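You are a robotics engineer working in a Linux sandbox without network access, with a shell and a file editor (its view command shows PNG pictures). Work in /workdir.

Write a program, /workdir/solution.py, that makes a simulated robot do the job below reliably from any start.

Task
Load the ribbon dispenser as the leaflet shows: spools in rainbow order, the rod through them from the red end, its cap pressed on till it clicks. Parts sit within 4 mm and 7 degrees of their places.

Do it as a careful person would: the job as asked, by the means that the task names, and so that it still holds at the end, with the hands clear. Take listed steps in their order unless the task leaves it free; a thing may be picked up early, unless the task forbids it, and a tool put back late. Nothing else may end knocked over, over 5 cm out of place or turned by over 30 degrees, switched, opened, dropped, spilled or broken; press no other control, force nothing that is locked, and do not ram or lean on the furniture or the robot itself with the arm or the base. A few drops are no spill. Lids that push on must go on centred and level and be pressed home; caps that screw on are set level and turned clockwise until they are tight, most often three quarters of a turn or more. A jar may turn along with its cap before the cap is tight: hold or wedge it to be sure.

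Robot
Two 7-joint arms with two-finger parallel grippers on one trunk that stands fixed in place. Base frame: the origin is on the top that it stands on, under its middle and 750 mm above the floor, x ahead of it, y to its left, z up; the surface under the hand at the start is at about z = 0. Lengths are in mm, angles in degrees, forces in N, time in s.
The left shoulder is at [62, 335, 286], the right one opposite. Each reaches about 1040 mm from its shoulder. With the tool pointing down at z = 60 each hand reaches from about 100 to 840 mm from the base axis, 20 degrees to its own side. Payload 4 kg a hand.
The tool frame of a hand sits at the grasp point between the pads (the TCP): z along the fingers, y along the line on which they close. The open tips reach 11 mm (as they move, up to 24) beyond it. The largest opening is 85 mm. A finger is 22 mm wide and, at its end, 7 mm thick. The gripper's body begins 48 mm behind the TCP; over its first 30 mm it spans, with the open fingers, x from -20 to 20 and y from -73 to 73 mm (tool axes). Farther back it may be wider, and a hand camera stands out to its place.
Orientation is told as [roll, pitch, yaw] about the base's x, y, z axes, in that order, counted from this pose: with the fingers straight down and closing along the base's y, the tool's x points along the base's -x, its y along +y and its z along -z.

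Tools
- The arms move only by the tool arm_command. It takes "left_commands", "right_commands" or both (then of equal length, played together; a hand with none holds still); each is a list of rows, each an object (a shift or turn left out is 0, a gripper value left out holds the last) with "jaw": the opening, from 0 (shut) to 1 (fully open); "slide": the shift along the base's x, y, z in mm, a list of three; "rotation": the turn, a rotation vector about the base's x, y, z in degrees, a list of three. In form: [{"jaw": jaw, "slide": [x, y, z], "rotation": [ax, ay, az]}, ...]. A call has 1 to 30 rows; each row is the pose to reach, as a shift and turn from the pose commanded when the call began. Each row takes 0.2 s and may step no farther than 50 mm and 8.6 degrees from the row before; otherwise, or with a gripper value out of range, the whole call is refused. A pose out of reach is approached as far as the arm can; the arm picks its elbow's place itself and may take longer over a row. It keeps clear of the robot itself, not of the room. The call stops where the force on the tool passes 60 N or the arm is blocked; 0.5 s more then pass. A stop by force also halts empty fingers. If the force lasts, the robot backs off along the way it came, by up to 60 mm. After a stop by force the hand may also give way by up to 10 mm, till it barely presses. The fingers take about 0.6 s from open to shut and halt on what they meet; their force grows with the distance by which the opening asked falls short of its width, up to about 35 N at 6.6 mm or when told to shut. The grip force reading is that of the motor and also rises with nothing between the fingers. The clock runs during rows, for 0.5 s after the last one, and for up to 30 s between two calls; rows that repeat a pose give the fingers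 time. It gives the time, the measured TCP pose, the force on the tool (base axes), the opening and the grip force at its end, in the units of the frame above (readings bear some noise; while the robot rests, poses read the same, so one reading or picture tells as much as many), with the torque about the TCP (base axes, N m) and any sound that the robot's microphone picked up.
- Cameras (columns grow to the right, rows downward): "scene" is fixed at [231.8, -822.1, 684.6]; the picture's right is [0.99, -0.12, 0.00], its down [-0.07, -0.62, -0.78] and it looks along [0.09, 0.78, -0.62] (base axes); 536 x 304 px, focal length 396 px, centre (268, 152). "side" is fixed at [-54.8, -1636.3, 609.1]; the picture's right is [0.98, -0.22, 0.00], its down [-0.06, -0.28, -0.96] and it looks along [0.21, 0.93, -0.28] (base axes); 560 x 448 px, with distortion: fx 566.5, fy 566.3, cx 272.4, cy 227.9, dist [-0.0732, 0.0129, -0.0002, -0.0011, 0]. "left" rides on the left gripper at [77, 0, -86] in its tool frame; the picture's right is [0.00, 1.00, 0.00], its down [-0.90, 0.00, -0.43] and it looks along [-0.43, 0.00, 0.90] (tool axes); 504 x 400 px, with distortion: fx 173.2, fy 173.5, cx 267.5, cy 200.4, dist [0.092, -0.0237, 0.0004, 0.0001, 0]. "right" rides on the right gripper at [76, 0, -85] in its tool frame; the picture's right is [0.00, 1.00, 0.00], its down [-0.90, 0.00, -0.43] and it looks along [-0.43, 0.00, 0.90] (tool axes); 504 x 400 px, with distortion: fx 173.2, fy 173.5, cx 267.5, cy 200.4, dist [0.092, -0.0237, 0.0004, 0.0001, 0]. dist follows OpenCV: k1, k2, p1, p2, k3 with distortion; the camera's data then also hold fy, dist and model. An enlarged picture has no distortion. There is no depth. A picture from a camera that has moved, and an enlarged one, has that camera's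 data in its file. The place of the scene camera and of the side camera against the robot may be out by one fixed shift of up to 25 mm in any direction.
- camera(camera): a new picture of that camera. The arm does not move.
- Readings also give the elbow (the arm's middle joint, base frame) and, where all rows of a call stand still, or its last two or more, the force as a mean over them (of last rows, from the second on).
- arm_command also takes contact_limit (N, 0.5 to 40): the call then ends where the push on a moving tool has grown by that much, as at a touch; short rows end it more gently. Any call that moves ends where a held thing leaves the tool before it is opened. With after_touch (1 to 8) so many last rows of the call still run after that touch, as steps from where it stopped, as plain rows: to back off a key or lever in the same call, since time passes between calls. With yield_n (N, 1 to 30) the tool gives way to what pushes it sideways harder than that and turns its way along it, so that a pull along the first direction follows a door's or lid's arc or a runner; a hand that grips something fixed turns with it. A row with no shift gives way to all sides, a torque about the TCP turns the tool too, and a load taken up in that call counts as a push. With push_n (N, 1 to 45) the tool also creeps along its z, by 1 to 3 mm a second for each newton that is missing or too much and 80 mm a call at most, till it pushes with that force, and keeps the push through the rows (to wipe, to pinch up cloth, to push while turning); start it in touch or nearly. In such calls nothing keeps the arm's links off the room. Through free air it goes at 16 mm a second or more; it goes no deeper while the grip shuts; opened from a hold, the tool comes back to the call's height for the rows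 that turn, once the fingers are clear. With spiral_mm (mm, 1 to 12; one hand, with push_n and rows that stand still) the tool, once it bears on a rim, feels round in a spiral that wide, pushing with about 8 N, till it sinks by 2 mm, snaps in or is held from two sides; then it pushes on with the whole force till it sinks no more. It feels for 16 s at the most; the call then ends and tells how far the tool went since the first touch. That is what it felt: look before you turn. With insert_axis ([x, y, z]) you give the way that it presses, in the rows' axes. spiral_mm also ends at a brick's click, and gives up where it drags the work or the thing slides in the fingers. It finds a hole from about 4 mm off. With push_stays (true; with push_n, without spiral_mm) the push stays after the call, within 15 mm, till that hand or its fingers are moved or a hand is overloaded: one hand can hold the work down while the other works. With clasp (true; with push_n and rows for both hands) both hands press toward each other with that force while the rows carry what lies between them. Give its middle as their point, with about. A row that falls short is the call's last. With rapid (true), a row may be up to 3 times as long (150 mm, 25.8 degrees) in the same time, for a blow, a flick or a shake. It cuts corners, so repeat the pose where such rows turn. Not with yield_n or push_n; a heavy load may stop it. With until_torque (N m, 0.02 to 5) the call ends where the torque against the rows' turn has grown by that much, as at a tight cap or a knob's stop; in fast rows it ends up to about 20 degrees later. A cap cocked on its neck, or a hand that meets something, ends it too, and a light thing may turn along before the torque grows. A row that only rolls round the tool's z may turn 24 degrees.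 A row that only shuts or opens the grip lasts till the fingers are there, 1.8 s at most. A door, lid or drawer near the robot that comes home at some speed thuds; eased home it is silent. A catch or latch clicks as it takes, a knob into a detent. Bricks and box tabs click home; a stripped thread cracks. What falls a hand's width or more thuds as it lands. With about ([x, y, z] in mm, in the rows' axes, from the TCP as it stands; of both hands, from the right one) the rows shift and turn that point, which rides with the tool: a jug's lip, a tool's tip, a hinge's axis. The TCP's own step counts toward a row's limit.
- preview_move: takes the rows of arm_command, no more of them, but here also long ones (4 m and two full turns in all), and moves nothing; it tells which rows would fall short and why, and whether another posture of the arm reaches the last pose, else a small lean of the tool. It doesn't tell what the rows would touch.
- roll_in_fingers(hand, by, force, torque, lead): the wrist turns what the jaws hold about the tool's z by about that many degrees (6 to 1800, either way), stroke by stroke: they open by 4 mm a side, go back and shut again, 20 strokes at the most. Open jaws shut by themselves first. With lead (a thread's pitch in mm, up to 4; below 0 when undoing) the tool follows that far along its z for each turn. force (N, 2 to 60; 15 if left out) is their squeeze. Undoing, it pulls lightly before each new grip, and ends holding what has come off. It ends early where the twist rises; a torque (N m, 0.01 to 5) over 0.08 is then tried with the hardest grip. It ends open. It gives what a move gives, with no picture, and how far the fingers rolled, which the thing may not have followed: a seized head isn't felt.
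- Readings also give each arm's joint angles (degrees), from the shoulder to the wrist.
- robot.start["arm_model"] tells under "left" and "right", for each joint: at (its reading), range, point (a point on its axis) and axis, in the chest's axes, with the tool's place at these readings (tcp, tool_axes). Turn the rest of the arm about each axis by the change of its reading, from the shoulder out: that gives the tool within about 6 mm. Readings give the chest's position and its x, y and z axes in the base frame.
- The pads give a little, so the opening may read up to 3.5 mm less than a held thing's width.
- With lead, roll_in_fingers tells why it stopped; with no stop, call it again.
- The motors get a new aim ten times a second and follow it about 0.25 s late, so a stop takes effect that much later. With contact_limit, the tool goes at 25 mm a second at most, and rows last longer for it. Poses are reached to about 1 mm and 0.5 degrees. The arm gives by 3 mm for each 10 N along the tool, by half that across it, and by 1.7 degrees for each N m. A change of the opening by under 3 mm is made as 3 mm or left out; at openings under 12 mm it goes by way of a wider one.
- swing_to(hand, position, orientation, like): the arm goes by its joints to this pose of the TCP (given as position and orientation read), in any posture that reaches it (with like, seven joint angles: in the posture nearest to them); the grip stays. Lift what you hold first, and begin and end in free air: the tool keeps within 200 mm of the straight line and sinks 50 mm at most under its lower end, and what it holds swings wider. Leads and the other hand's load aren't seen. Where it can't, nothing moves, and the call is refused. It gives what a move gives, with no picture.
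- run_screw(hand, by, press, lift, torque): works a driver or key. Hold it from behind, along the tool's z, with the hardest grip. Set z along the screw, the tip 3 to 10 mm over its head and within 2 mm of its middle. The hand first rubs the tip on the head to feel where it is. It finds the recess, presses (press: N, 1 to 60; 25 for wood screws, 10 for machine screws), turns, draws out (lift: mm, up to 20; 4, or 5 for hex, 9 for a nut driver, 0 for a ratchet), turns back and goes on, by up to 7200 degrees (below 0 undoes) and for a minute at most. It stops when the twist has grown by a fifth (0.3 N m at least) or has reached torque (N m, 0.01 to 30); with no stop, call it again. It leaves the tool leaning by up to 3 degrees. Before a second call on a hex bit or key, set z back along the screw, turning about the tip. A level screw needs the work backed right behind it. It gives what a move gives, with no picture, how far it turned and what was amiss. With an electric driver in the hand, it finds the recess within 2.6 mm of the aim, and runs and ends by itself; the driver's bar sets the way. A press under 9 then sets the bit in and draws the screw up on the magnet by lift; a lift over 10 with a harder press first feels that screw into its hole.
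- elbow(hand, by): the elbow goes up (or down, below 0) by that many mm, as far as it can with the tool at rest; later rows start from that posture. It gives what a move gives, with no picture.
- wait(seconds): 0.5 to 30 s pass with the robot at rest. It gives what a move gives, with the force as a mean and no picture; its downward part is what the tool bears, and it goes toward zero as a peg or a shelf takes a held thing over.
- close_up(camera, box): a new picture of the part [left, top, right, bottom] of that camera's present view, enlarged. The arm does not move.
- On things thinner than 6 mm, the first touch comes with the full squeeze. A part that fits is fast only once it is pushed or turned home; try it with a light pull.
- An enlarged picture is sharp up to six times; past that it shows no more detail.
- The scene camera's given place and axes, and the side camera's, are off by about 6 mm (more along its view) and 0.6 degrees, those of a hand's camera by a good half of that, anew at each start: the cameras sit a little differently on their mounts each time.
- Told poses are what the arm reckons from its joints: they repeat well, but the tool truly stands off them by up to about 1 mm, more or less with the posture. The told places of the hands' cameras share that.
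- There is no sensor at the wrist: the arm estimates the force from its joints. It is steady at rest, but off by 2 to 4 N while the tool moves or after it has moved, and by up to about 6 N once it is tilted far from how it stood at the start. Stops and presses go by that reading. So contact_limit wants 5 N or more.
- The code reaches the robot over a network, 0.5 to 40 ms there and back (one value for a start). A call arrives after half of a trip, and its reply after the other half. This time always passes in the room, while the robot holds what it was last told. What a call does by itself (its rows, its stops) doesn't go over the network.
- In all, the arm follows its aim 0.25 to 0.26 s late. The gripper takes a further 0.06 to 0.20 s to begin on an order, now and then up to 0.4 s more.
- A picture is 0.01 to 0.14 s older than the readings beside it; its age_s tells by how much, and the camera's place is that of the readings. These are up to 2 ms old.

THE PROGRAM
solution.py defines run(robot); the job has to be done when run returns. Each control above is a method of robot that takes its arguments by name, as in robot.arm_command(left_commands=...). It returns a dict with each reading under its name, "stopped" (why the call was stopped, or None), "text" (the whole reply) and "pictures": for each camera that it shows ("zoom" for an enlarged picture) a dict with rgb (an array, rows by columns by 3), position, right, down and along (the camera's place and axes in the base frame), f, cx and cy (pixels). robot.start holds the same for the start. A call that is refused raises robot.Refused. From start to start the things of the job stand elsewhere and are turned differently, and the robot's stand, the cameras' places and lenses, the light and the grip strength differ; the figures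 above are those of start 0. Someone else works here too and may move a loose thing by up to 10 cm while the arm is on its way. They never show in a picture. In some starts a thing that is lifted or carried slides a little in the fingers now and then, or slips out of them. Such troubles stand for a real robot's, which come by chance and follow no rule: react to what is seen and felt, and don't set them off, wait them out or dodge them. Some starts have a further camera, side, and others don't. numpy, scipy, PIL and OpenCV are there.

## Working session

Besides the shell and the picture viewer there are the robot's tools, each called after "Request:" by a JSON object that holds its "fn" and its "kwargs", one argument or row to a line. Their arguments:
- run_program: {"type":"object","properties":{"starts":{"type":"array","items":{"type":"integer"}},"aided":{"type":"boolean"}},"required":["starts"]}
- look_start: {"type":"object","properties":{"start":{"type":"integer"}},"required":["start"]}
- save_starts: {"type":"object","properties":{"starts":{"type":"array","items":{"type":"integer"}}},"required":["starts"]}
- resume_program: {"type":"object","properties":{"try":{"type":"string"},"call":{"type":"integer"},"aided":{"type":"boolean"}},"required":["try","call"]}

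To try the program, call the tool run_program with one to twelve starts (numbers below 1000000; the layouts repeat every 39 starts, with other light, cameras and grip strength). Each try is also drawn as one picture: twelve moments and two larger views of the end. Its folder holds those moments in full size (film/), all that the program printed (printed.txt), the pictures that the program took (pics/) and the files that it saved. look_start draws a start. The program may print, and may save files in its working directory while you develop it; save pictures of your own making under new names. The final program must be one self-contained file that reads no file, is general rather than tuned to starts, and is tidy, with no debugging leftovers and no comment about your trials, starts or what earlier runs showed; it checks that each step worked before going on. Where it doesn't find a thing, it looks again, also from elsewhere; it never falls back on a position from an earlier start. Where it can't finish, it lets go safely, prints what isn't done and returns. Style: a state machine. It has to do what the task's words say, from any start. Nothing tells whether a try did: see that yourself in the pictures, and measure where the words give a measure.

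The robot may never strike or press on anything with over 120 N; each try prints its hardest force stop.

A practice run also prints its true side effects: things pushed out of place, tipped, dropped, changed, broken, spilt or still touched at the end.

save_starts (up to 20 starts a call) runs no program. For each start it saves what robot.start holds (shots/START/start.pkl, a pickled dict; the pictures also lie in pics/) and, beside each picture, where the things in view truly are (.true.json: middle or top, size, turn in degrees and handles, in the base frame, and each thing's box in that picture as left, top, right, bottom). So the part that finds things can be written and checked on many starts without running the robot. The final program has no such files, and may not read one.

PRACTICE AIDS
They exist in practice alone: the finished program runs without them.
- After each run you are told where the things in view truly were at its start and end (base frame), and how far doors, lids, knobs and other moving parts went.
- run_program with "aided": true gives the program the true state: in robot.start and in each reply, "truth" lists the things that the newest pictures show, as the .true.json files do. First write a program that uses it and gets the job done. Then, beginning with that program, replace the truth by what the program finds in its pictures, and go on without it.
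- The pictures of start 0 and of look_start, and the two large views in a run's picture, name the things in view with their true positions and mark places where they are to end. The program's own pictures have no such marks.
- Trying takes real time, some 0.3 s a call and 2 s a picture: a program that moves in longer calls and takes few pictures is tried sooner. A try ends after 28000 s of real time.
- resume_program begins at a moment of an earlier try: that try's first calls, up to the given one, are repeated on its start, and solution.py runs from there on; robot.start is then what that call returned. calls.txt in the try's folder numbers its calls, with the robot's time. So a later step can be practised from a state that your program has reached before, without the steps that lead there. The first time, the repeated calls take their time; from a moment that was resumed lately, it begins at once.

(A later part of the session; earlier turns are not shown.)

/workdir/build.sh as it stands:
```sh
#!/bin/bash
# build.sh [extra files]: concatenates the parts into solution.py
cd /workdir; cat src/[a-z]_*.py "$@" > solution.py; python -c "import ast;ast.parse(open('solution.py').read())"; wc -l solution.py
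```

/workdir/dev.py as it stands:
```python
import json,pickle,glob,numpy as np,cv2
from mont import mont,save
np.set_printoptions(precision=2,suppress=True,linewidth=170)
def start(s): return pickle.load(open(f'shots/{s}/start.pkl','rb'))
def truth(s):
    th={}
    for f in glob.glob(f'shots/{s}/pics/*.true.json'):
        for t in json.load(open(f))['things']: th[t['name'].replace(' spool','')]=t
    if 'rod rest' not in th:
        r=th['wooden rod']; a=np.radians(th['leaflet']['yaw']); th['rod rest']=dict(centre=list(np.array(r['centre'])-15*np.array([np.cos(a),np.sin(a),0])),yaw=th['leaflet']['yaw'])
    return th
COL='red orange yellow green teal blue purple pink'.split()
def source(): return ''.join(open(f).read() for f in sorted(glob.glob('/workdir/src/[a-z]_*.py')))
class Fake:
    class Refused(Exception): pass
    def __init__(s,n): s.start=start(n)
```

```bash
cd /workdir && cat src/a_shapes.py; cat x_drop.py mkres.py x_log.py lg
```

```text
"""Loads the ribbon dispenser: eight spools in rainbow order, the rod, then its cap.

The hand cameras find and measure every part by fitting its outline. A planner with
a model of both arms picks the grasps, postures and paths. Job is the state machine.
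Lengths are in mm, angles in degrees, poses are 4 x 4 matrices in the base frame.
"""
from collections import Counter, namedtuple
from contextlib import suppress
from copy import copy
from functools import cached_property, lru_cache
from itertools import product

import cv2
import numpy as np
from scipy import ndimage
from scipy.optimize import least_squares
from scipy.sparse.csgraph import dijkstra
from scipy.spatial import ConvexHull
from scipy.spatial.distance import cdist
from scipy.spatial.transform import Rotation

RAINBOW = ("red", "orange", "yellow", "green", "teal", "blue", "purple", "pink")
X, Y, Z = np.eye(3)


class Setback(Exception):
    """A step did not work out; the state machine looks again and retries."""


class NoWay(Setback):
    """The arms cannot get to where a step needs them."""


# ------------------------------------------------------------------ geometry

def unit(vectors):
    return vectors / np.maximum(np.linalg.norm(vectors, axis=-1, keepdims=True), 1e-9)


def turn(degrees):
    """The rotation matrix of a rotation vector."""
    return Rotation.from_rotvec(degrees, degrees=True).as_matrix()


def make_pose(position=(0, 0, 0), rotation=np.eye(3)):
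    pose = np.tile(np.eye(4), (*np.shape(position)[:-1], 1, 1))
    pose[..., :3, :3], pose[..., :3, 3] = rotation, position
    return pose


def aimed(position, axis, hint=X):
    """A pose whose z lies along the axis and whose x is as near the hint as can be."""
    z = unit(np.asarray(axis, float))
    side = np.cross(z, hint)
    y = unit(side if np.linalg.norm(side) > 1e-3 else np.cross(z, np.roll(hint, 1)))
    return make_pose(position, np.column_stack([np.cross(y, z), y, z]))


def shifted(pose, by):
    moved = np.array(pose)
    moved[..., :3, 3] += by
    return moved


def placed(pose, points):
    """Points of a frame, or of a stack of frames, told in the outer frame."""
    return np.asarray(points) @ np.swapaxes(pose[..., :3, :3], -1, -2) + pose[..., None, :3, 3]


def local(pose, points):
    return (np.asarray(points) - pose[:3, 3]) @ pose[:3, :3]


def difference(start, end):
    """The shift and the rotation vector that lead from one pose to another."""
    rotation = Rotation.from_matrix(end[:3, :3] @ start[:3, :3].T)
    return end[:3, 3] - start[:3, 3], rotation.as_rotvec(degrees=True)


def distance(a, b):
    return float(np.linalg.norm(a[:3, 3] - b[:3, 3]))


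def angle(a, b):
    return float(np.degrees(np.arccos(np.clip(unit(a) @ unit(b), -1, 1))))


def circle(radius, z, count=16):
    t = np.linspace(0, 2 * np.pi, count, endpoint=False)
    return np.column_stack([radius * np.cos(t), radius * np.sin(t), np.full(count, z)])


def lattice(xs, ys, zs):
    return np.array(list(product(xs, ys, zs)), float)


def grid(corner, counts, step):
    """Spots on the table, in rows along x and columns along y."""
    return np.dstack([np.indices(counts).transpose(1, 2, 0) * step + corner, np.zeros(counts)])


def inside_hull(corners, spots, border):
    """Which spots lie, seen from above, within a border round the corners' hull."""
    sides = ConvexHull(corners[:, :2], qhull_options="QJ").equations
    return (spots[..., :2] @ sides[:, :2].T + sides[:, 2]).max(axis=-1) < border


def balls(centres, radius):
    centres = np.atleast_2d(centres)
    return np.column_stack([centres, np.full(len(centres), radius)])


def stroke(start, end, spacing=4.0):
    """Points along a straight edge, each followed by the edge's direction."""
    start, end = np.asarray(start, float), np.asarray(end, float)
    count = max(2, int(np.linalg.norm(end - start) / spacing))
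    points = start + np.outer((np.arange(count) + 0.5) / count, end - start)
    return np.hstack([points, np.tile(unit(end - start), (count, 1))])


def hoop(radius, z, count):
    """Points along a circular edge, each followed by the edge's direction."""
    points = circle(radius, z, count)
    return np.hstack([points, unit(np.cross(Z, points))])


# -------------------------------------------------------------------- shapes

class Shape:
    """Convex pieces, sharp edges, round sides (r0, z0, r1, z1) and a filling of balls.

    Coloured rings (radius, z, outward, upward) give painted spots and the way they face.
    Marks are circles on the end faces, which count only where these are well in view.
    """

    def __init__(self, pieces, edges=(), barrels=(), filling=None, rings=(), marks=()):
        self.corners = np.vstack(pieces)
        self.planes = [np.unique(ConvexHull(piece).equations.round(4), axis=0) for piece in pieces]
        self.edges, self.marks, self.barrels, self.filling = list(edges), marks, barrels, filling
        self.paint = np.array([circle(*ring[:2], 40) for ring in rings]).reshape(-1, 3)
        self.facing = np.array([circle(*ring[2:], 40) for ring in rings]).reshape(-1, 3)

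    def outline(self, eye):
        """The edges and the silhouette lines for an eye given in the shape's frame."""
        lines = self.edges + [mark for mark in self.marks
                              if unit(eye - mark[0, 2] * Z)[2] * np.sign(mark[0, 2]) > 0.25]
        heading, away = np.arctan2(eye[1], eye[0]), np.hypot(eye[0], eye[1])
        for r0, z0, r1, z1 in self.barrels:
            grazing = (r0 + (r1 - r0) * (eye[2] - z0) / (z1 - z0)) / max(away, 1e-6)
            if abs(grazing) < 0.95:
                for t in heading + np.arccos(grazing) * np.array([-1, 1]):
                    out = np.array([np.cos(t), np.sin(t), 0])
                    lines.append(stroke(out * r0 + Z * z0, out * r1 + Z * z1,
                                        np.clip(abs(z1 - z0) / 10, 0.7, 4)))
        return np.vstack(lines)


def drum(*rims):
    return np.vstack([circle(radius, z, 24) for radius, z in rims])


SPOOL_RADIUS, SPOOL_HALF = 25.0, 11.0
SPOOL = Shape([drum((24.7, -11), (24.7, 11))], [hoop(24.7, z, 48) for z in (-11, 11)],
              marks=[hoop(radius, z, count) for z in (-11, 11) for radius, count in ((11, 32), (6.5, 16))],
              filling=np.vstack([balls(circle(15, z, 8), 11) for z in (-2, 2)]),
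              rings=[(24, z, 1, 0) for z in (-5, 0, 5)]
              + [(radius, 11 * side, 0, side) for radius in (16, 20) for side in (-1, 1)])

# The cap's z points from its opening to its closed top.
CAP_RADIUS, CAP_HALF = 12.0, 12.5
CAP = Shape([drum((12, -12.5), (12, 9.5), (9, 12.5))],
            [hoop(9, 12.5, 32), hoop(12, 9.5, 32), hoop(12, -12.5, 32)],
            [(12, -12.5, 12, 9.5), (12, 9.5, 9, 12.5)], balls([[0, 0, -3], [0, 0, 3]], 14),
            [(12, -5, 1, 0), (12, 3, 1, 0), (5, 12.5, 0, 1), (9, -12.5, 0, -1)], [hoop(4.2, -12.5, 24)])

# The rod's origin is the middle of its knob and its z points to its tip.
KNOB_HALF, ROD_TIP, ROD_REST_HEIGHT = 13.5, 268.5, 28.0
ROD = Shape([drum((9, -13.5), (12, -10.5), (12, 12), (10.5, 13.5)),
             drum((4, 13.5), (4, 263.5), (1.5, ROD_TIP))],
            [hoop(9, -13.5, 20), hoop(10.5, 13.5, 20), hoop(1.5, ROD_TIP, 10)],
            [(12, -10.5, 12, 12), (4, 14, 4, 263.5), (4, 263.5, 1.5, ROD_TIP)],
            np.vstack([balls([0, 0, 0], 15), balls(lattice([0], [0], range(20, 269, 8)), 5)]))
KNOB = Shape([drum((9, -13.5), (12, -10.5), (12, 12), (10.5, 13.5))],
             [hoop(9, -13.5, 20), hoop(10.5, 13.5, 20)], [(12, -10.5, 12, 12)])

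# The rest's origin is the middle of its underside; its x points to the rod's tip.
ROD_REST = Shape([lattice((-85, 85), (-20, 20), (0, 30))])
REST_FROM_KNOB = 112.5

# The dispenser's x runs from the red end to the pink end; its label faces -y.
END_OUTSIDE, END_INSIDE, SIDE_OUTSIDE, SIDE_INSIDE = 120.5, 108.5, 40.0, 26.3
HOLE_HEIGHT, SEAT_HEIGHT, WALL_HEIGHT = 39.4, 39.0, 30.5
DIVIDERS = np.arange(-3, 4) * 27.6
SLOTS = np.convolve([-END_INSIDE - 0.5, *DIVIDERS, END_INSIDE + 0.5], (0.5, 0.5), "valid")


def dispenser_shape():
    gable = [(-40, 1.5), (-40, 39.5), (-14, 57.4), (14, 57.4), (40, 39.5), (40, 1.5)]
    pieces = [lattice((-END_INSIDE, END_INSIDE), (-SIDE_OUTSIDE, SIDE_OUTSIDE), (0, WALL_HEIGHT))]
    edges = [stroke((x + face, -25, WALL_HEIGHT), (x + face, 25, WALL_HEIGHT), 6)
             for x in DIVIDERS for face in (-0.5, 0.5)]
    for side in (-1, 1):
        faces = side * END_INSIDE, side * END_OUTSIDE
        pieces.append(np.array([(x, y, z) for x in faces for y, z in gable], float))
        for x in faces:
            edges += [stroke((x, *a), (x, *b), 2.5) for a, b in zip(gable[1:4], gable[2:5])]
            edges.append(hoop(6.5, x, 16)[:, [2, 0, 1, 5, 3, 4]] + (0, 0, HOLE_HEIGHT, 0, 0, 0))
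        edges += [stroke((faces[1], *gable[a]), (faces[1], *gable[b]))
                  for a, b in ((0, 1), (4, 5), (5, 0))]
        edges += [stroke((-END_INSIDE, side * y, z), (END_INSIDE, side * y, z), 6) for y, z in
                  ((SIDE_INSIDE, WALL_HEIGHT), (SIDE_OUTSIDE, WALL_HEIGHT), (SIDE_OUTSIDE, 1.5))]
    filling = np.vstack([balls(lattice(np.linspace(-105, 105, 9), (-24, 24), (19,)), 19),
                         balls(lattice(np.linspace(-100, 100, 9), (0,), (40,)), 27)])
    return Shape(pieces, edges, filling=filling)


DISPENSER = dispenser_shape()

# The leaflet's origin is the middle of its lower edge; it leans back along y.
LEAFLET_HALF, LEAFLET_LEAN, LEAFLET_DEPTH, LEAFLET_HEIGHT = 210, 134, 193, 265
LEAFLET = Shape(
    [np.vstack([lattice((-LEAFLET_HALF, LEAFLET_HALF), (0, LEAFLET_DEPTH), (0,)),
                lattice((-LEAFLET_HALF, LEAFLET_HALF), (LEAFLET_LEAN, LEAFLET_DEPTH),
                        (LEAFLET_HEIGHT,))])],
    [stroke((-LEAFLET_HALF, 0, 0), (LEAFLET_HALF, 0, 0), 8)]
    + [stroke((x, 0, 0), (x, LEAFLET_LEAN, LEAFLET_HEIGHT), 8)
       for x in (-LEAFLET_HALF, LEAFLET_HALF)])

SHAPES = {"dispenser": DISPENSER, "rod": ROD, "knob": KNOB, "rod rest": ROD_REST,
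          "cap": CAP, "leaflet": LEAFLET, **dict.fromkeys(RAINBOW, SPOOL)}

# Where each part belongs, in the dispenser's frame.
HOMES = {"rod": aimed((-END_OUTSIDE - KNOB_HALF, 0, HOLE_HEIGHT), X, Z),
         "cap": aimed((END_OUTSIDE + CAP_HALF, 0, HOLE_HEIGHT), X, Z),
         **{name: aimed((x, 0, SEAT_HEIGHT), X, Z) for name, x in zip(RAINBOW, SLOTS)}}


class Thing:
    def __init__(self, name, pose):
        self.name, self.shape, self.pose = name, SHAPES[name], pose

    @property
    def position(self):
        return self.pose[:3, 3]

    @property
    def axis(self):
        return self.pose[:3, 2]

    def distances(self, points):
        """A lower bound of each point's distance from the thing, below zero inside it."""
        points = local(self.pose, points)
        return np.min([(points @ planes[:, :3].T + planes[:, 3]).max(axis=-1)
                       for planes in self.shape.planes], axis=0)

    def hides(self, eye, points, skin=0.4):
        """Which points the thing covers from the eye; its outermost skin does not count."""
        eye, points = local(self.pose, eye), local(self.pose, points)
        hidden = np.zeros(len(points), bool)
        for planes in self.shape.planes:
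            height = points @ planes[:, :3].T + planes[:, 3] + skin
            rate = (eye - points) @ planes[:, :3].T
            crossing = -height / np.where(np.abs(rate) < 1e-9, 1e-9, rate)
            enters = np.where(rate < 0, crossing, 0).max(axis=1)
            leaves = np.where(rate >= 0, crossing, 1).min(axis=1)
            hidden |= np.maximum(enters, 0) < np.minimum(leaves, 1)
        return hidden




# ---- dev only: lets chosen parts fall, as a slip would
import random as _rd
_DROPS=dict(globals().get('_DROPLIST',{}))
def _maybe_drop(arm,chance):
    if arm.load and _DROPS.get(arm.load.name,0)>0 and _rd.random()<chance:
        _DROPS[arm.load.name]-=1; _log('  ! TEST DROP',arm.load.name,arm.carried.position)
        arm.command([{'jaw':(arm.gap+8)/85}]*3+[{'jaw':0}]*3); raise Setback('test drop')
_sw=Arm.swing
def _swing(s,q):
    if s.load and _DROPS.get(s.load.name,0)>0 and _rd.random()<.7:
        try: _sw(s,s.posture+(q-s.posture)*_rd.uniform(.1,1))
        except s.robot.Refused: pass
        _maybe_drop(s,1)
    return _sw(s,q)
Arm.swing=_swing
# mkres.py RUN call [extra files]: builds a solution that resumes from the last snapshot at or before that call
import sys,pickle,zlib,base64,os
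P=pickle.load(open(f'runs/{sys.argv[1]}/calls.pkl','rb')); c=[c for c in P if c[0]=='snap' and c[1]<=int(sys.argv[2])][-1]
blob=base64.b64encode(zlib.compress(pickle.dumps((P[0][1],c)))).decode()
open('tmp/res.py','w').write(f"\nimport zlib as _z, base64 as _b\n_RES=_pk.loads(_z.decompress(_b.b64decode('{blob}')))\n")
os.system('./build.sh devtools.py x_log.py tmp/res.py '+' '.join(sys.argv[3:])); print('resume at call',c[1],c[7]['state'],c[2])


# ---- dev only: logging
import pickle as _pk, time as _time, traceback as _tb, functools as _ft
np.set_printoptions(precision=1,suppress=True,linewidth=200)
_L=open('log.txt','w'); _S=dict(t=0,n=0,truth={},pic=None); _P=[]
def _log(*a): print(f"{_S['t']:6.1f} #{_S['n']}",*a,file=_L,flush=True)
class _Proxy:
    def __init__(s,r): s.r=r; s.start=r.start; s.Refused=r.Refused; _S['truth']=truth_things(r.start.get('truth',[])); _P.append(('start',r.start))
    def __getattr__(s,k):
        def f(**a):
            try: o=getattr(s.r,k)(**a)
            except s.Refused as e: _log('REFUSED',k,str(e)[:200]); _P.append(('refused',_S['n'],a)); raise
            _S['n']+=1; _S['t']=o.get('time_s',_S['t'])
            if 'truth' in o: _S['truth'].update(truth_things(o['truth'])); _S['raw']=o['truth']
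            extra=[l for l in o['text'].split('\n') if any(w in l.lower() for w in('sound','click','thud','heard','slid','slip'))]
            if o['stopped'] or extra: _log('   !',k,(o['stopped'] or '')[:70],[e[:150] for e in extra],[np.array(o[h+'_force']) for h in('left','right')])
            _P.append((k,a,o)); return o
        return f
def _err(name,pose):
    t=_S['truth'].get(name)
    if t is None: return ''
    k=0 if name=='dispenser' else 2
    return f"{(pose[:3,3]-t.position)}{angle(pose[:3,k],t.pose[:3,k]):.1f}"
def _wrap(cls,name,after):
    g=getattr(cls,name)
    @_ft.wraps(g)
    def f(s,*a,**k):
        r=g(s,*a,**k); after(s,r,*a); return r
    setattr(cls,name,f)
def _state(name):
    g=getattr(Job,name)
    @_ft.wraps(g)
    def f(s):
        if name not in('decide','arrange'): _log('STATE',name,s.part)
        if name not in('decide','survey','relocate'): _P.append(('snap',_S['n'],s.part,{n:t.pose for n,t in s.room.things.items()},dict(s.room.fitted),s.room.bare.copy(),[a.lens.__dict__.copy() for a in s.arms],dict(state=name,lost=set(s.room.lost),stood=list(s.room.stood),loads=[a.load and (a.load.name,a.load.pose) for a in s.arms],claims=[a.claim for a in s.arms],votes=s.eyes.label_votes,sightings=[tuple(x) for x in s.eyes.sightings],moves=dict(s.eyes.moves),inspected=set(s.inspected))))
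        try: return g(s)
        except Setback as e: _log('SETBACK',e); raise
    setattr(Job,name,f)
for _n in [n for n in 'survey decide arrange search find_label inspect fetch set_down relocate seat aim thread brace press recover untangle give_up finish'.split() if hasattr(Job,n)]: _state(_n)
_fo=fit_outline; _F=[]
def fit_outline(*a,**k):
    r=_fo(*a,**k); _S['fit']=r; _F.append((a[1],round(r.quality,2),r.count)); del _F[:-30]; return r
_wrap(Eyes,'notice',lambda s,r,p:_log('  look',' '.join(f"{n[:3]}:{distance(s.room.things[n].pose,_S['truth'][n].pose) if n in _S['truth'] else 0:.1f}" for n in sorted(s.confirmed)),'| lost',sorted(s.room.lost),'votes %.1f'%s.label_votes,'leaf'*('leaflet' in s.room.things)))
_wrap(Eyes,'lose',lambda s,r,n:_log('  LOSE',n,_F[-3:]))
_wrap(Eyes,'refer',lambda s,r,p:_log('  refer',_F[-1],placed(p.correction,s.room.things['dispenser'].position[None])[0]-s.room.things['dispenser'].position))
_ml=Arm.hold
def _hold(s,pose):
    old=s.carried.pose; _ml(s,pose); _log('  hold',_F[-2:],local(s.pose,pose[:3,3])-local(s.pose,old[:3,3]),'%.1f'%angle(old[:3,2],pose[:3,2]))
Arm.hold=_hold
_wrap(Eyes,'at_home',lambda s,r,p,n:r is not None and _log('  home?',n,r,_F[-1],local(s.room.things['dispenser'].pose,_S['fit'].pose[:3,3])-HOMES[n][:3,3]))
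_wrap(Planner,'reach',lambda s,r,o:_log('  reach',r.arm.name,'%.1f'%r.cost,r.arm.pose[:3,3],r.arm.pose[:3,2]*10,'dq %.0f'%np.abs(r.arm.posture-r.posture).max()))
_wrap(Arm,'glide',lambda s,r,p,*a:(distance(s.pose,p)>1.2 or np.linalg.norm(difference(s.pose,p)[1])>.6) and _log('  glide off',s.pose[:3,3]-p[:3,3],difference(p,s.pose)[1]))
_wrap(Job,'let_go',lambda s,r,a,*x:0); _lg=Job.let_go
def _let(s,a,*x):
    if s.part=='cap': _log('  let go',a.force)
    _lg(s,a,*x)
Job.let_go=_let
_wrap(Arm,'set_gap',lambda s,r,g:g==0 and _log('  grip %.1f'%s.gap))
def run(robot):
    t=_time.time(); job=None
    try:
        px=_Proxy(robot)
        if '_RES' in globals():
            px.start,c=_RES; _P[0]=('start',px.start); job=Job(px); job.arms[0].take_in(robot.start); _restore(job,c); _S['n0']=c[1]
            job.survey=getattr(job,c[7]['state'])
        else: job=Job(px)
        job.run()
    except Exception: _tb.print_exc(); _tb.print_exc(file=_L)
    _log('END wall %.0f'%(_time.time()-t),job and [a.lens.offset for a in job.arms]); _L.close()
    print('t=%.0f calls=%d wall=%.0f'%(_S['t'],_S['n'],_time.time()-t)); _pk.dump(_P,open('calls.pkl','wb'))
#!/bin/bash
# lg RUN: the notable lines of a log
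for r in "$@"; do echo "== $r"; grep -E "SETBACK|LOSE|  ! |STATE (search|find_label|set_down|relocate|give_up|finish)|home\? .* False|Error|END|line [0-9]" /workdir/runs/$r/log.txt | cut -c1-${W:-170} | head -${N:-25}; done
```

```bash
cd /workdir && ls runs | tail -20; cat rp.py; cat py; cat ed.py; grep -E "STATE|TEST|SETBACK|reach" runs/016_start2/log.txt | head -70
```

```text
013_start5
014_start17
014_start27
014_start3
014_start34
014_start38
014_start9
015_start10
015_start11
015_start13
015_start14
015_start15
015_start16
015_start18
015_start2
015_start4
015_start6
015_start7
015_start8
016_start2
# offline access to a recorded run
from dev import *
import re,sys,time
exec(source()); exec(open('devtools.py').read())
class Rec:
    def __init__(s,run):
        P=pickle.load(open(f'runs/{run}/calls.pkl','rb')); s.start=P[0][1]; s.snaps=[c for c in P if c[0]=='snap']
        s.calls={}; n=0
        for c in P[1:]:
            if c[0] in('snap','refused'): continue
            n+=1
            s.calls[n]=c
        s.job=Job(s); s.arms=s.job.arms; s.eyes=s.job.eyes; s.room=s.job.room
    class Refused(Exception): pass
    def truth(s,n):
        T=truth_things(s.start.get('truth',[]))
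        for k,c in s.calls.items():
            if k<=n: T.update(truth_things(c[2].get('truth',[])))
        return T
    def restore(s,n):
        c=([c for c in s.snaps if c[1]<=n] or s.snaps[:1])[-1]
        s.room.stood=[np.zeros(3)]+[p[:3,3] for p in s.snaps[0][3].values()]; _restore(s.job,c); s.at(n)
    def at(s,n):
        for k in sorted(s.calls):
            if k<=n and 'left_position' in s.calls[k][2]: s.arms[0].take_in(s.calls[k][2])
    def pic(s,n):
        k,a,o=s.calls[n]; s.at(n); arm=s.arms[a['camera']=='right']
        return Picture(o['pictures']['zoom' if k=='close_up' else a['camera']],arm.lens,s.eyes.robot_balls())
    def looks(s): return [n for n,c in s.calls.items() if c[0]=='camera']
def overlay(p,things,covers=(),k=2,extra=None):
    im=cv2.resize(p.rgb,None,fx=k,fy=k,interpolation=cv2.INTER_CUBIC)
    for t in things:
        for q in traced(p,t,freedoms([X]),covers)[0]: cv2.circle(im,tuple(int(round(v)) for v in (q+.5)*k-.5),1,(0,255,255),-1)
    for q in (p.project(extra) if extra is not None else ()): cv2.circle(im,tuple(int(round(v)) for v in (q+.5)*k-.5),1,(255,0,255),-1)
    return im
#!/bin/bash
cd /workdir; PYTHONPATH=/workdir:$PYTHONPATH exec python "$@"
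def sub(p,*pairs):
    p='/workdir/'+p; s=open(p).read()
    for a,b in pairs:
        assert s.count(a)==1,(p,a,s.count(a)); s=s.replace(a,b)
    open(p,'w').write(s)
def cut(p,a,b,new):
    """replaces from the start of a up to (not including) b"""
    p='/workdir/'+p; s=open(p).read(); assert s.count(a)==1,(a,s.count(a)); i=s.index(a); j=s.index(b,i+1) if b else len(s)
    open(p,'w').write(s[:i]+new+s[j:])
   0.0 #0 STATE fetch cap
 406.8 #2   reach right 9.9 [ 292.  -357.4   94.6] [-3.6  6.1 -7.1] dq 0
 414.0 #8 STATE brace cap
 421.3 #9   ! TEST DROP cap [ 269.1 -300.   101.5]
 425.7 #11   ! TEST DROP cap [ 354.  -383.6  164.8]
 427.8 #12 SETBACK the arms are in each other's way
 427.8 #12 STATE untangle cap
 427.8 #12 STATE recover cap
 427.8 #14 STATE fetch cap
 430.6 #15   reach right 43.3 [ 404.7 -292.3   94.7] [-3.5  6.1 -7.1] dq 0
 438.0 #22 STATE brace cap
 438.0 #22 STATE set_down cap
 443.1 #24   reach right 1.0 [325.6  54.9  95.8] [-5.   5.  -7.1] dq 1
 449.7 #30 STATE fetch cap
 450.7 #31   reach right 44.0 [325.5  54.4  94.7] [-5.   5.  -7.1] dq 1
 457.6 #38 STATE brace cap
 457.6 #38 STATE set_down cap
 460.3 #39   ! TEST DROP cap [315.3  64.4  78.7]
 462.8 #40 SETBACK test drop
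 462.8 #40 STATE recover cap
 462.8 #40 STATE search cap
 466.0 #41   reach right 0.5 [331.7  72.1 235. ] [-0.8 -0.8 -9.9] dq 0
 466.0 #42 STATE fetch cap
 477.8 #45   reach right 10.8 [264.8  39.7  94.6] [-0.  -7.1 -7.1] dq 2
 485.0 #52 STATE brace cap
 489.7 #55   ! TEST DROP cap [376. -70.  87.]
 498.8 #58   reach left 3.8 [247.5  -4.6 115.9] [-2.5 -0.5 -9.7] dq 2
 501.6 #59   reach right 6.6 [ 299.7 -318.   111.8] [-3.3  6.5 -6.9] dq 1
 501.6 #59 SETBACK it has slipped out of the fingers
 501.6 #59 STATE recover cap
 501.6 #59 STATE search cap
 506.3 #61   reach left 0.6 [ 327.6 -202.9  207. ] [-1.7 -5.  -8.5] dq 1
 506.3 #62 STATE fetch cap
 515.6 #64   reach right 24.2 [ 317.  -116.8   93.3] [-2.5 -0.4 -9.7] dq 2
 523.0 #71 STATE brace cap
 526.1 #72   reach right 7.5 [ 299.8 -310.8  119.5] [-3.   2.  -9.3] dq 1
 531.2 #73   reach left 3.9 [227.9  -9.6 118.6] [  0.   0. -10.] dq 1
 537.7 #79 STATE press cap
 552.9 #93 STATE inspect None
 561.7 #95   reach right 1.6 [ 333.9 -152.6  147.9] [-5.1  1.7 -8.4] dq 1
 561.7 #96 STATE finish None
```

```bash
cd /workdir && cat src/b_picture.py src/c_finding.py
```

```text
# ------------------------------------------------------------------ pictures

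# A colour is told by its chroma (log red/green, log blue/green): the hue, how far
# the hue may stray, the least and greatest strength, and the least brightness.
Colour = namedtuple("Colour", "hue spread weakest strongest darkest")
COLOURS = {"red": Colour(-8, 17, 0.72, 9, -0.9), "orange": Colour(-55, 13, 0.65, 9, 0.1),
           "yellow": Colour(-86, 13, 0.25, 9, -0.1), "green": Colour(-128, 24, 0.35, 9, -1.2),
           "teal": Colour(182, 22, 0.35, 9, -1.2), "blue": Colour(112, 28, 0.28, 9, -1.2),
           "purple": Colour(50, 20, 0.4, 9, -1.2), "pink": Colour(10, 24, 0.12, 0.72, -0.3)}
TABLE_CHROMA = np.array([0.29, -0.28])


class Lens:
    """What is learnt about one camera: its colour cast and how it sits off its told pose."""

    def __init__(self):
        self.cast, self.table_brightness, self.offset = np.zeros(2), 5.0, np.zeros(6)


def camera_pose(data):
    axes = np.column_stack([data["right"], data["down"], data["along"]])
    return make_pose(data["position"], Rotation.from_matrix(axes).as_matrix())


class Picture:
    """One picture with its camera's geometry and the robot's balls at that moment."""

    def __init__(self, data, lens, robot_balls):
        self.rgb, self.lens, self.robot_balls = np.asarray(data["rgb"]), lens, robot_balls
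        self.size = np.array(self.rgb.shape[1::-1])
        self.focal = np.array([data["f"], data.get("fy", data["f"])], float)
        self.centre = np.array([data["cx"], data["cy"]], float)
        self.bend = np.array(data.get("dist", np.zeros(5)), float)
        self.told, self.correction = camera_pose(data), np.eye(4)

    def pose(self, offset=None):
        offset = self.lens.offset if offset is None else offset
        return self.correction @ self.told @ make_pose(offset[:3], turn(offset[3:]))

    @property
    def eye(self):
        return self.pose()[:3, 3]

    def project(self, points, offset=None):
        """Pixels of points; those behind the camera or far out of view go off the picture."""
        seen = local(self.pose(offset), points)
        x, y = (seen[..., i] / np.maximum(seen[..., 2], 1e-6) for i in (0, 1))
        square = np.minimum(x * x + y * y, 3.5)
        k1, k2, p1, p2, k3 = self.bend
        gain = 1 + square * (k1 + square * (k2 + square * k3))
        x, y = np.clip(x, -9, 9), np.clip(y, -9, 9)
        bent = np.stack([x * gain + 2 * p1 * x * y + p2 * (square + 2 * x * x),
                         y * gain + 2 * p2 * x * y + p1 * (square + 2 * y * y)], axis=-1)
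        return np.where(seen[..., 2:] > 1, bent * self.focal + self.centre - 0.5, -1e4)

    def rays(self, pixels):
        bent = (np.atleast_2d(pixels) + 0.5 - self.centre) / self.focal
        flat = cv2.undistortPoints(bent[:, None], np.eye(3), self.bend)[:, 0]
        return unit(np.column_stack([flat, np.ones(len(flat))])) @ self.pose()[:3, :3].T

    def on_level(self, pixels, height):
        rays = self.rays(pixels)
        return self.eye + rays * (height - self.eye[2]) / np.minimum(rays[:, 2:], -1e-3)

    def scale(self, point):
        """Pixels per mm at a point."""
        return self.focal[0] / max(local(self.pose(), point)[2], 30.0)

    @cached_property
    def robot_range(self):
        """For every fourth pixel, how far away the robot is, where it is in view."""
        columns, rows = np.meshgrid(*(np.arange(1.5, n + 2, 4) for n in self.size))
        rays = self.rays(np.column_stack([columns.ravel(), rows.ravel()])).astype(np.float32)
        centres, radii = self.robot_balls[:, :3] - self.eye, self.robot_balls[:, 3]
        away = np.linalg.norm(centres, axis=1)
        apart = away > radii + 25
        along = rays @ centres[apart].T.astype(np.float32)
        hit = along > np.sqrt(away[apart] ** 2 - (radii[apart] + 1.5) ** 2)
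        ranges = np.where(hit, along, 1e6).min(axis=1).reshape(rows.shape)
        return cv2.erode(ranges.astype(np.float32), np.ones((3, 3)))

    def in_frame(self, pixels, border=2):
        return np.all((pixels >= border) & (pixels < self.size - 1 - border), axis=-1)

    def shows(self, points, things=(), skin=0.4):
        """Which points lie in view, covered neither by the robot nor by the things."""
        pixels = self.project(points)
        seen = self.in_frame(pixels)
        cells = (pixels[seen] // 4).astype(int)
        seen[seen] = (self.robot_range[cells[:, 1], cells[:, 0]]
                      > np.linalg.norm(points[seen] - self.eye, axis=1))
        for thing in things:
            seen[seen] = ~thing.hides(self.eye, points[seen], skin)
        return seen

    @cached_property
    def logs(self):
        return np.log(cv2.GaussianBlur(self.rgb.astype(np.float32), (0, 0), 0.7) + 8)

    @cached_property
    def tones(self):
        """Per pixel: the two chroma values, and the brightness against the table's."""
        chroma = self.logs[..., ::2] - self.logs[..., 1:2] - self.lens.cast
        brightness = self.logs.max(axis=2) - self.lens.table_brightness
        return np.dstack([chroma, brightness]).astype(np.float32)

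    @cached_property
    def shades(self):
        """The picture in which edges are measured."""
        return np.sqrt(cv2.GaussianBlur(self.rgb.astype(np.float32), (0, 0), 0.7) + 8)

    @cached_property
    def edge_field(self):
        """Per pixel, the direction of the edge as a doubled angle, scaled by its clarity."""
        gx, gy = (cv2.Sobel(self.shades, cv2.CV_32F, *order) / 8 for order in ((1, 0), (0, 1)))
        xx, yy, xy = (gx * gx).sum(axis=2), (gy * gy).sum(axis=2), (gx * gy).sum(axis=2)
        return np.dstack([xx - yy, 2 * xy]) / (xx + yy + 0.3 ** 2)[..., None]

    def sample(self, image, points):
        return lookup(image, self.project(points))

    def balance(self):
        """Learns the lens's colour cast from the table in front of the robot."""
        spots = lattice(range(100, 600, 10), range(-450, 450, 10), (0,))
        logs = self.sample(self.logs, spots[self.shows(spots)])
        chroma = logs[:, ::2] - logs[:, 1:2]
        wood = np.linalg.norm(chroma - TABLE_CHROMA, axis=1) < 0.2
        if wood.sum() > 50:
            self.lens.cast = np.median(chroma[wood], axis=0) - TABLE_CHROMA
            self.lens.table_brightness = np.median(logs[wood].max(axis=1))


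def lookup(image, pixels):
    """The image's values at pixels of any array shape, interpolated."""
    flat = np.asarray(pixels, np.float32).reshape(-1, 2)
    padded = np.zeros((len(flat) // 512 + 1, 512, 2), np.float32)
    padded.reshape(-1, 2)[:len(flat)] = flat
    values = cv2.remap(image, padded, None, cv2.INTER_LINEAR, borderMode=cv2.BORDER_REPLICATE)
    return values.reshape(-1, *image.shape[2:])[:len(flat)].reshape(
        pixels.shape[:-1] + image.shape[2:])


def hue_and_strength(tones):
    return (np.degrees(np.arctan2(tones[..., 1], tones[..., 0])),
            np.hypot(tones[..., 0], tones[..., 1]))


def has_colour(tones, name, shaded=False):
    colour = COLOURS["teal" if name == "cap" else name]
    hue, strength = hue_and_strength(tones)
    match = ((np.abs((hue - colour.hue + 180) % 360 - 180) < colour.spread * (1.3 if shaded else 1))
             & (strength > colour.weakest) & (strength < colour.strongest))
    return match & (shaded | (tones[..., 2] > colour.darkest))


def washed_out(tones):
    return (hue_and_strength(tones)[1] < 0.22) & (tones[..., 2] > 0.25)


def is_wood(tones):
    hue, strength = hue_and_strength(tones)
    return (hue > -68) & (hue < -28) & (strength > 0.29) & (tones[..., 2] > -1.0)


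# ----------------------------------------------------------- fitting outlines

Fit = namedtuple("Fit", "pose quality count")


def moved_by(pose, twist):
    """The pose shifted and turned about its origin by a twist in base axes."""
    return make_pose(pose[:3, 3] + twist[:3], turn(twist[3:]) @ pose[:3, :3])


def freedoms(shifts=(), turns=()):
    """The twists by which a fit may vary a pose; their sizes are the expected errors."""
    return np.array([[*v, 0, 0, 0] for v in shifts] + [[0, 0, 0, *v] for v in turns], float)


def traced(picture, thing, twists, covers):
    """The thing's visible outline: pixels, edge normals and pixel motion per twist."""
    outline = thing.shape.outline(local(thing.pose, picture.eye))
    points, tangents = placed(thing.pose, outline[:, :3]), outline[:, 3:] @ thing.pose[:3, :3].T
    if covers is None:
        seen = picture.in_frame(picture.project(points)) & ~thing.hides(picture.eye, points)
    else:
        seen = picture.shows(points, [thing, *covers])
    points, tangents = points[seen], tangents[seen]
    pixels = picture.project(points)
    normals = unit(picture.project(points + 0.1 * tangents) - pixels)[:, ::-1] * (-1, 1)
    speeds = twists[:, None, :3] + np.cross(np.radians(twists[:, None, 3:]), points - thing.position)
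    return pixels, normals, (picture.project(points + 0.01 * speeds) - pixels) / 0.01


def alignment(field, pixels, normals):
    """How clearly an edge with the given normal runs through each pixel, from -1 to 1."""
    (nx, ny), found = normals.T, lookup(field, pixels)
    return found[..., 0] * (nx * nx - ny * ny) + found[..., 1] * 2 * nx * ny


def best_twist(pictures, traces, freedom_count):
    """Searches, from coarse to fine, for the mix of twists that lays the outline on edges."""
    rng = np.random.default_rng(0)
    mixes = rng.uniform(-1, 1, (1200, freedom_count))
    mixes[0] = 0
    for spread in (0.14, 0.07, 0.035, 0.02):
        scores = np.zeros(len(mixes))
        for picture, (pixels, normals, motion) in zip(pictures, traces):
            if len(pixels):
                few = slice(None, None, len(pixels) // 200 + 1)
                blur = max(0.6, 0.6 * spread * np.linalg.norm(motion, axis=2).mean(axis=1).max())
                field = cv2.GaussianBlur(picture.edge_field, (0, 0), blur)
                moved = pixels[few] + np.tensordot(mixes, motion[:, few], 1)
                scores += alignment(field, moved, normals[few]).mean(axis=1) * len(pixels)
        best = mixes[np.argsort(-scores)[:20]]
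        mixes = np.vstack([best, np.repeat(best, 20, 0) + rng.normal(0, spread, (400, freedom_count))])
    return best[0]


def edge_offsets(picture, pixels, normals, reach):
    """How far along each normal the nearest clear edge lies, and how clear it is."""
    steps = np.linspace(-2 * reach, 2 * reach, 33)
    line = pixels[:, None] + steps[:, None] * normals[:, None]
    profile = sum(lookup(picture.shades, line + k * normals[:, None, ::-1] * (-1, 1))
                  for k in (-1, 0, 1)) / 3
    slope = np.linalg.norm(np.gradient(profile, steps, axis=1), axis=2)
    slope = cv2.GaussianBlur(slope, (7, 1), 0.5 / (steps[1] - steps[0]))
    before, at, after = slope[:, :-2], slope[:, 1:-1], slope[:, 2:]
    clarity = np.where((at >= before) & (at > after), at ** 2 / (at ** 2 + 0.25 ** 2), 0)
    best = np.arange(len(pixels)), (clarity * np.sqrt(at)
                                    * np.exp(-(steps[1:-1] / reach) ** 2)).argmax(axis=1)
    vertex = (after - before)[best] / np.maximum(2 * (2 * at - before - after)[best], 1e-6)
    return steps[1:-1][best[1]] + np.clip(vertex, -1, 1) * (steps[1] - steps[0]), clarity[best]


def fit_outline(pictures, name, pose, twists, covers=(), search=True):
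    """Fits a thing's outline to the pictures' edges.

    Covers are the things that may hide it; None means that it is in the camera's own
    fingers. The quality tells how much of the outline lies along clear edges.
    """
    thing, total = Thing(name, pose), np.zeros(len(twists))
    if search:
        traces = [traced(picture, thing, twists, covers) for picture in pictures]
        total = best_twist(pictures, traces, len(twists))
    for width in (1.6, 1.2, 0.9, 0.7, 0.7):
        thing.pose = moved_by(pose, total @ twists)
        rows, misses, weights, matches = [], [], [], []
        for picture in pictures:
            pixels, normals, motion = traced(picture, thing, twists, covers)
            if len(pixels):
                reach = width * max(1.4, picture.scale(thing.position) * 0.8)
                offsets, clarity = edge_offsets(picture, pixels, normals, reach)
                rows.append((motion * normals).sum(axis=2).T / reach)
                misses.append(offsets / reach)
                weights.append(clarity)
                found = pixels + offsets.clip(-reach, reach)[:, None] * normals
                matches.append(alignment(picture.edge_field, found, normals))
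        if sum(map(len, rows)) < 15:
            return Fit(pose, 0.0, 0)
        rows, misses, weights = np.vstack(rows), np.concatenate(misses), np.concatenate(weights)
        step = np.zeros(len(twists))
        for _ in range(4):
            trust = weights / (1 + ((misses - rows @ step) / 0.5) ** 2) ** 2
            step = np.linalg.solve((rows.T * trust) @ rows + np.eye(len(step)),
                                   (rows.T * trust) @ misses - total)
        total = total + step
    return Fit(moved_by(pose, total @ twists), float(np.concatenate(matches).mean()), len(misses))


# ------------------------------------------------------------- finding things

# Patterns are patches (x from, x to, y from, y to, weight) in a thing's own frame.
PATTERNS = {
    "dispenser": [(-120, 120, -40, 40, 0.2), (-120, 120, -40, -26, 0.15), (-120, 120, 26, 40, 0.15),
                  (-120, 120, -62, -46, -0.15), (-120, 120, 46, 62, -0.15),
                  (-148, -128, -40, 40, -0.1), (128, 148, -40, 40, -0.1)],
    "rod": [(15, 195, -4, 4, 0.4), (195, 266, -4, 4, 0.3), (15, 195, -36, -8, -0.15),
            (15, 195, 8, 36, -0.15), (200, 266, -20, -8, -0.1), (200, 266, 8, 20, -0.1),
            (-12, 10, -10, 10, -0.12), (272, 292, -5, 5, -0.08)]}
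SEARCH_STEP = 4.0
SEARCH_AREA = grid((-200, -660), (312, 300), SEARCH_STEP)


def best_places(name, image, count=3):
    """The upright poses, with their scores, at which a thing's pattern fits a top view best."""
    step, spots = SEARCH_STEP, SEARCH_AREA
    radius = int(np.abs(PATTERNS[name]).max() * 1.08 / step)
    across = (np.indices((2 * radius + 1,) * 2).transpose(1, 2, 0) - radius) * step
    yaws, scores = np.arange(0, 180 if name == "dispenser" else 360, 3), []
    for yaw in yaws:
        x, y = np.moveaxis(across @ turn(yaw * Z)[:2, :2], 2, 0)
        kernel = np.zeros(x.shape, np.float32)
        for x0, x1, y0, y1, weight in PATTERNS[name]:
            patch = ((np.minimum(x - x0, x1 - x) / step + 0.5).clip(0, 1)
                     * (np.minimum(y - y0, y1 - y) / step + 0.5).clip(0, 1))
            kernel += weight * patch / patch.sum()
        scores.append(cv2.filter2D(image, -1, kernel, borderType=cv2.BORDER_CONSTANT))
    best, turned, places = np.max(scores, axis=0), np.argmax(scores, axis=0), []
    for _ in range(count):
        cell = np.unravel_index(best.argmax(), best.shape)
        places.append((best[cell], make_pose(spots[cell], turn(yaws[turned[cell]] * Z))))
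        best[np.linalg.norm(spots - spots[cell], axis=2) < 50] = -1
    return places


def pale_wood_view(pictures, height, covers):
    """A top view of how much paler and yellower than the table each spot at that height is."""
    spots = SEARCH_AREA + height * Z
    total, weights = np.zeros((2, *spots.shape[:2]), np.float32)
    for picture in pictures:
        seen = picture.shows(spots.reshape(-1, 3), covers).reshape(total.shape)
        tones = picture.sample(picture.tones, spots[seen])
        wood = is_wood(tones) & ~has_colour(tones, "orange")
        pale = 0.6 * tones[:, 2] - 6 * (tones[:, 0] + tones[:, 1])
        pale = np.where(wood, pale - np.median(pale[wood]) if wood.any() else 0, 0)
        weight = np.linalg.norm(spots[seen] - picture.eye, axis=1) ** -4
        total[seen] += weight * 1e10 * pale.clip(-0.4, 1.2)
        weights[seen] += weight * 1e10
    return total / np.maximum(weights, 0.01)


def parallax(pictures, point, covers):
    """The widest angle between two of the lines along which the pictures show a point."""
    lines = [picture.eye - point for picture in pictures
             if picture.shows(point[None], covers)[0] and picture.scale(point) > 0.3]
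    return max((angle(a, b) for a, b in product(lines, lines)), default=0)


def radius_of(name):
    return CAP_RADIUS if name == "cap" else SPOOL_RADIUS


def on_table(thing):
    """Whether a spool or the cap stands on the table on one of its faces."""
    return abs(thing.axis[2]) > 0.99 and thing.position[2] < 16


def blobs(picture, name):
    """The middles of the patches in a thing's colour that are about as big as it on the table."""
    mask = has_colour(picture.tones, name) | (washed_out(picture.tones) & (name in ("pink", "yellow")))
    mask = cv2.morphologyEx(mask.astype(np.uint8), cv2.MORPH_OPEN, np.ones((2, 2)))
    _, _, stats, middles = cv2.connectedComponentsWithStats(mask)
    found = []
    for area, middle in zip(stats[1:, cv2.CC_STAT_AREA], middles[1:] - 0.5):
        point = picture.on_level(middle, 17)[0]
        full = np.pi * (radius_of(name) * picture.scale(point)) ** 2
        if max(0.15 * full, 10) < area < 5 * full and picture.shows(point[None])[0]:
            found.append((abs(np.log(area / full)), tuple(middle)))
    return [np.array(middle) for _, middle in sorted(found)[:6]]


def paint_of(picture, thing, covers):
    """The tones of a spool's or the cap's painted spots; None if few of them are in view."""
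    points = placed(thing.pose, thing.shape.paint)
    facing = (unit(picture.eye - points) * (thing.shape.facing @ thing.pose[:3, :3].T)).sum(axis=1)
    points = points[facing > 0.3]
    seen = picture.shows(points, [cover for cover in covers if cover.name != "rod"], skin=-2.5)
    enough = seen.sum() >= max(15, 0.2 * len(points))
    return picture.sample(picture.tones, points[seen]) if enough else None


def share_of(tones, name):
    """The share of the tones that have a colour; it tends to a half where glare washes them out."""
    match = has_colour(tones, name, shaded=True)
    return (match.sum() + 4) / ((match | ~washed_out(tones)).sum() + 8)


def colour_share(picture, thing, covers):
    """The share of a spool or of the cap that shows its colour; None if little is in view."""
    tones = paint_of(picture, thing, covers)
    return None if tones is None else share_of(tones, thing.name)


def miscoloured(picture, thing, covers):
    """Whether a spool on the table shows another's colour; in glare, red looks a deep pink."""
    tones = paint_of(picture, thing, covers)
    if thing.name == "cap" or tones is None or not on_table(thing):
        return False
    top = picture.sample(picture.tones, thing.position + circle(18, SPOOL_HALF))
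    return (thing.name == "pink" and np.median(hue_and_strength(top)[1]) > 0.5) or any(
        has_colour(tones, name).mean() > 0.25 for name in RAINBOW if name not in (thing.name, "pink"))


def stands_out(picture, thing, covers):
    """Whether a spool or the cap shows its colour, and a ring round it does not."""
    ring = placed(aimed(thing.position, picture.eye - thing.position),
                  circle(radius_of(thing.name) + 12, 0, 24))
    around = has_colour(picture.sample(picture.tones, ring), thing.name).mean()
    return (colour_share(picture, thing, covers) or 0) > 0.6 and around < 0.2


def resting_poses(picture, name, pixel, heights=()):
    """How a spool or the cap at a pixel may lie: poses, with the freedoms of their fits.

    The first is the way it was laid out; at the given heights it may lie in any way.
    """
    def at(height):
        return picture.on_level(pixel, height)[0]

    half, ways = (CAP_HALF, 2) if name == "cap" else (SPOOL_HALF, 1)
    slide = [9 * X, 9 * Y]
    poses = [(aimed(at(half), up), freedoms(slide)) for up in (Z, -Z)[:ways]]
    poses += [(aimed(at(radius_of(name)), axis), freedoms(slide, [18 * Z]))
              for axis in circle(1, 0, 12)[:6 * ways]]
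    for height, axis in product(heights, [Z, *circle(1, 0, 8)[:4 * ways], *circle(1, 1, 6)]):
        pose = aimed(at(height), axis)
        poses.append((pose, freedoms(9 * np.eye(3), 24 * pose[:3, :2].T)))
    return poses


def label_evidence(pictures, pose, covers):
    """Above zero if the dispenser's label is seen where this pose has it, below if opposite.

    The label, teal with white letters, lacks the redness of the wood.
    """
    evidence = 0.0
    for picture, side in product(pictures, (-1, 1)):
        points = placed(pose, lattice(range(-44, 45, 4), (side * SIDE_OUTSIDE,), (12, 17, 22)))
        facing = unit(picture.eye - points.mean(axis=0)) @ pose[:3, 1] * side
        seen = picture.shows(points, covers)
        if facing * picture.scale(points.mean(axis=0)) > 0.15 and seen.sum() > 25:
            share = (picture.sample(picture.tones, points[seen])[:, 0] < 0.1).mean()
            evidence -= side * seen.mean() * (1.0 if share > 0.6 else -0.4 if share < 0.1 else 0.0)
    return evidence
```

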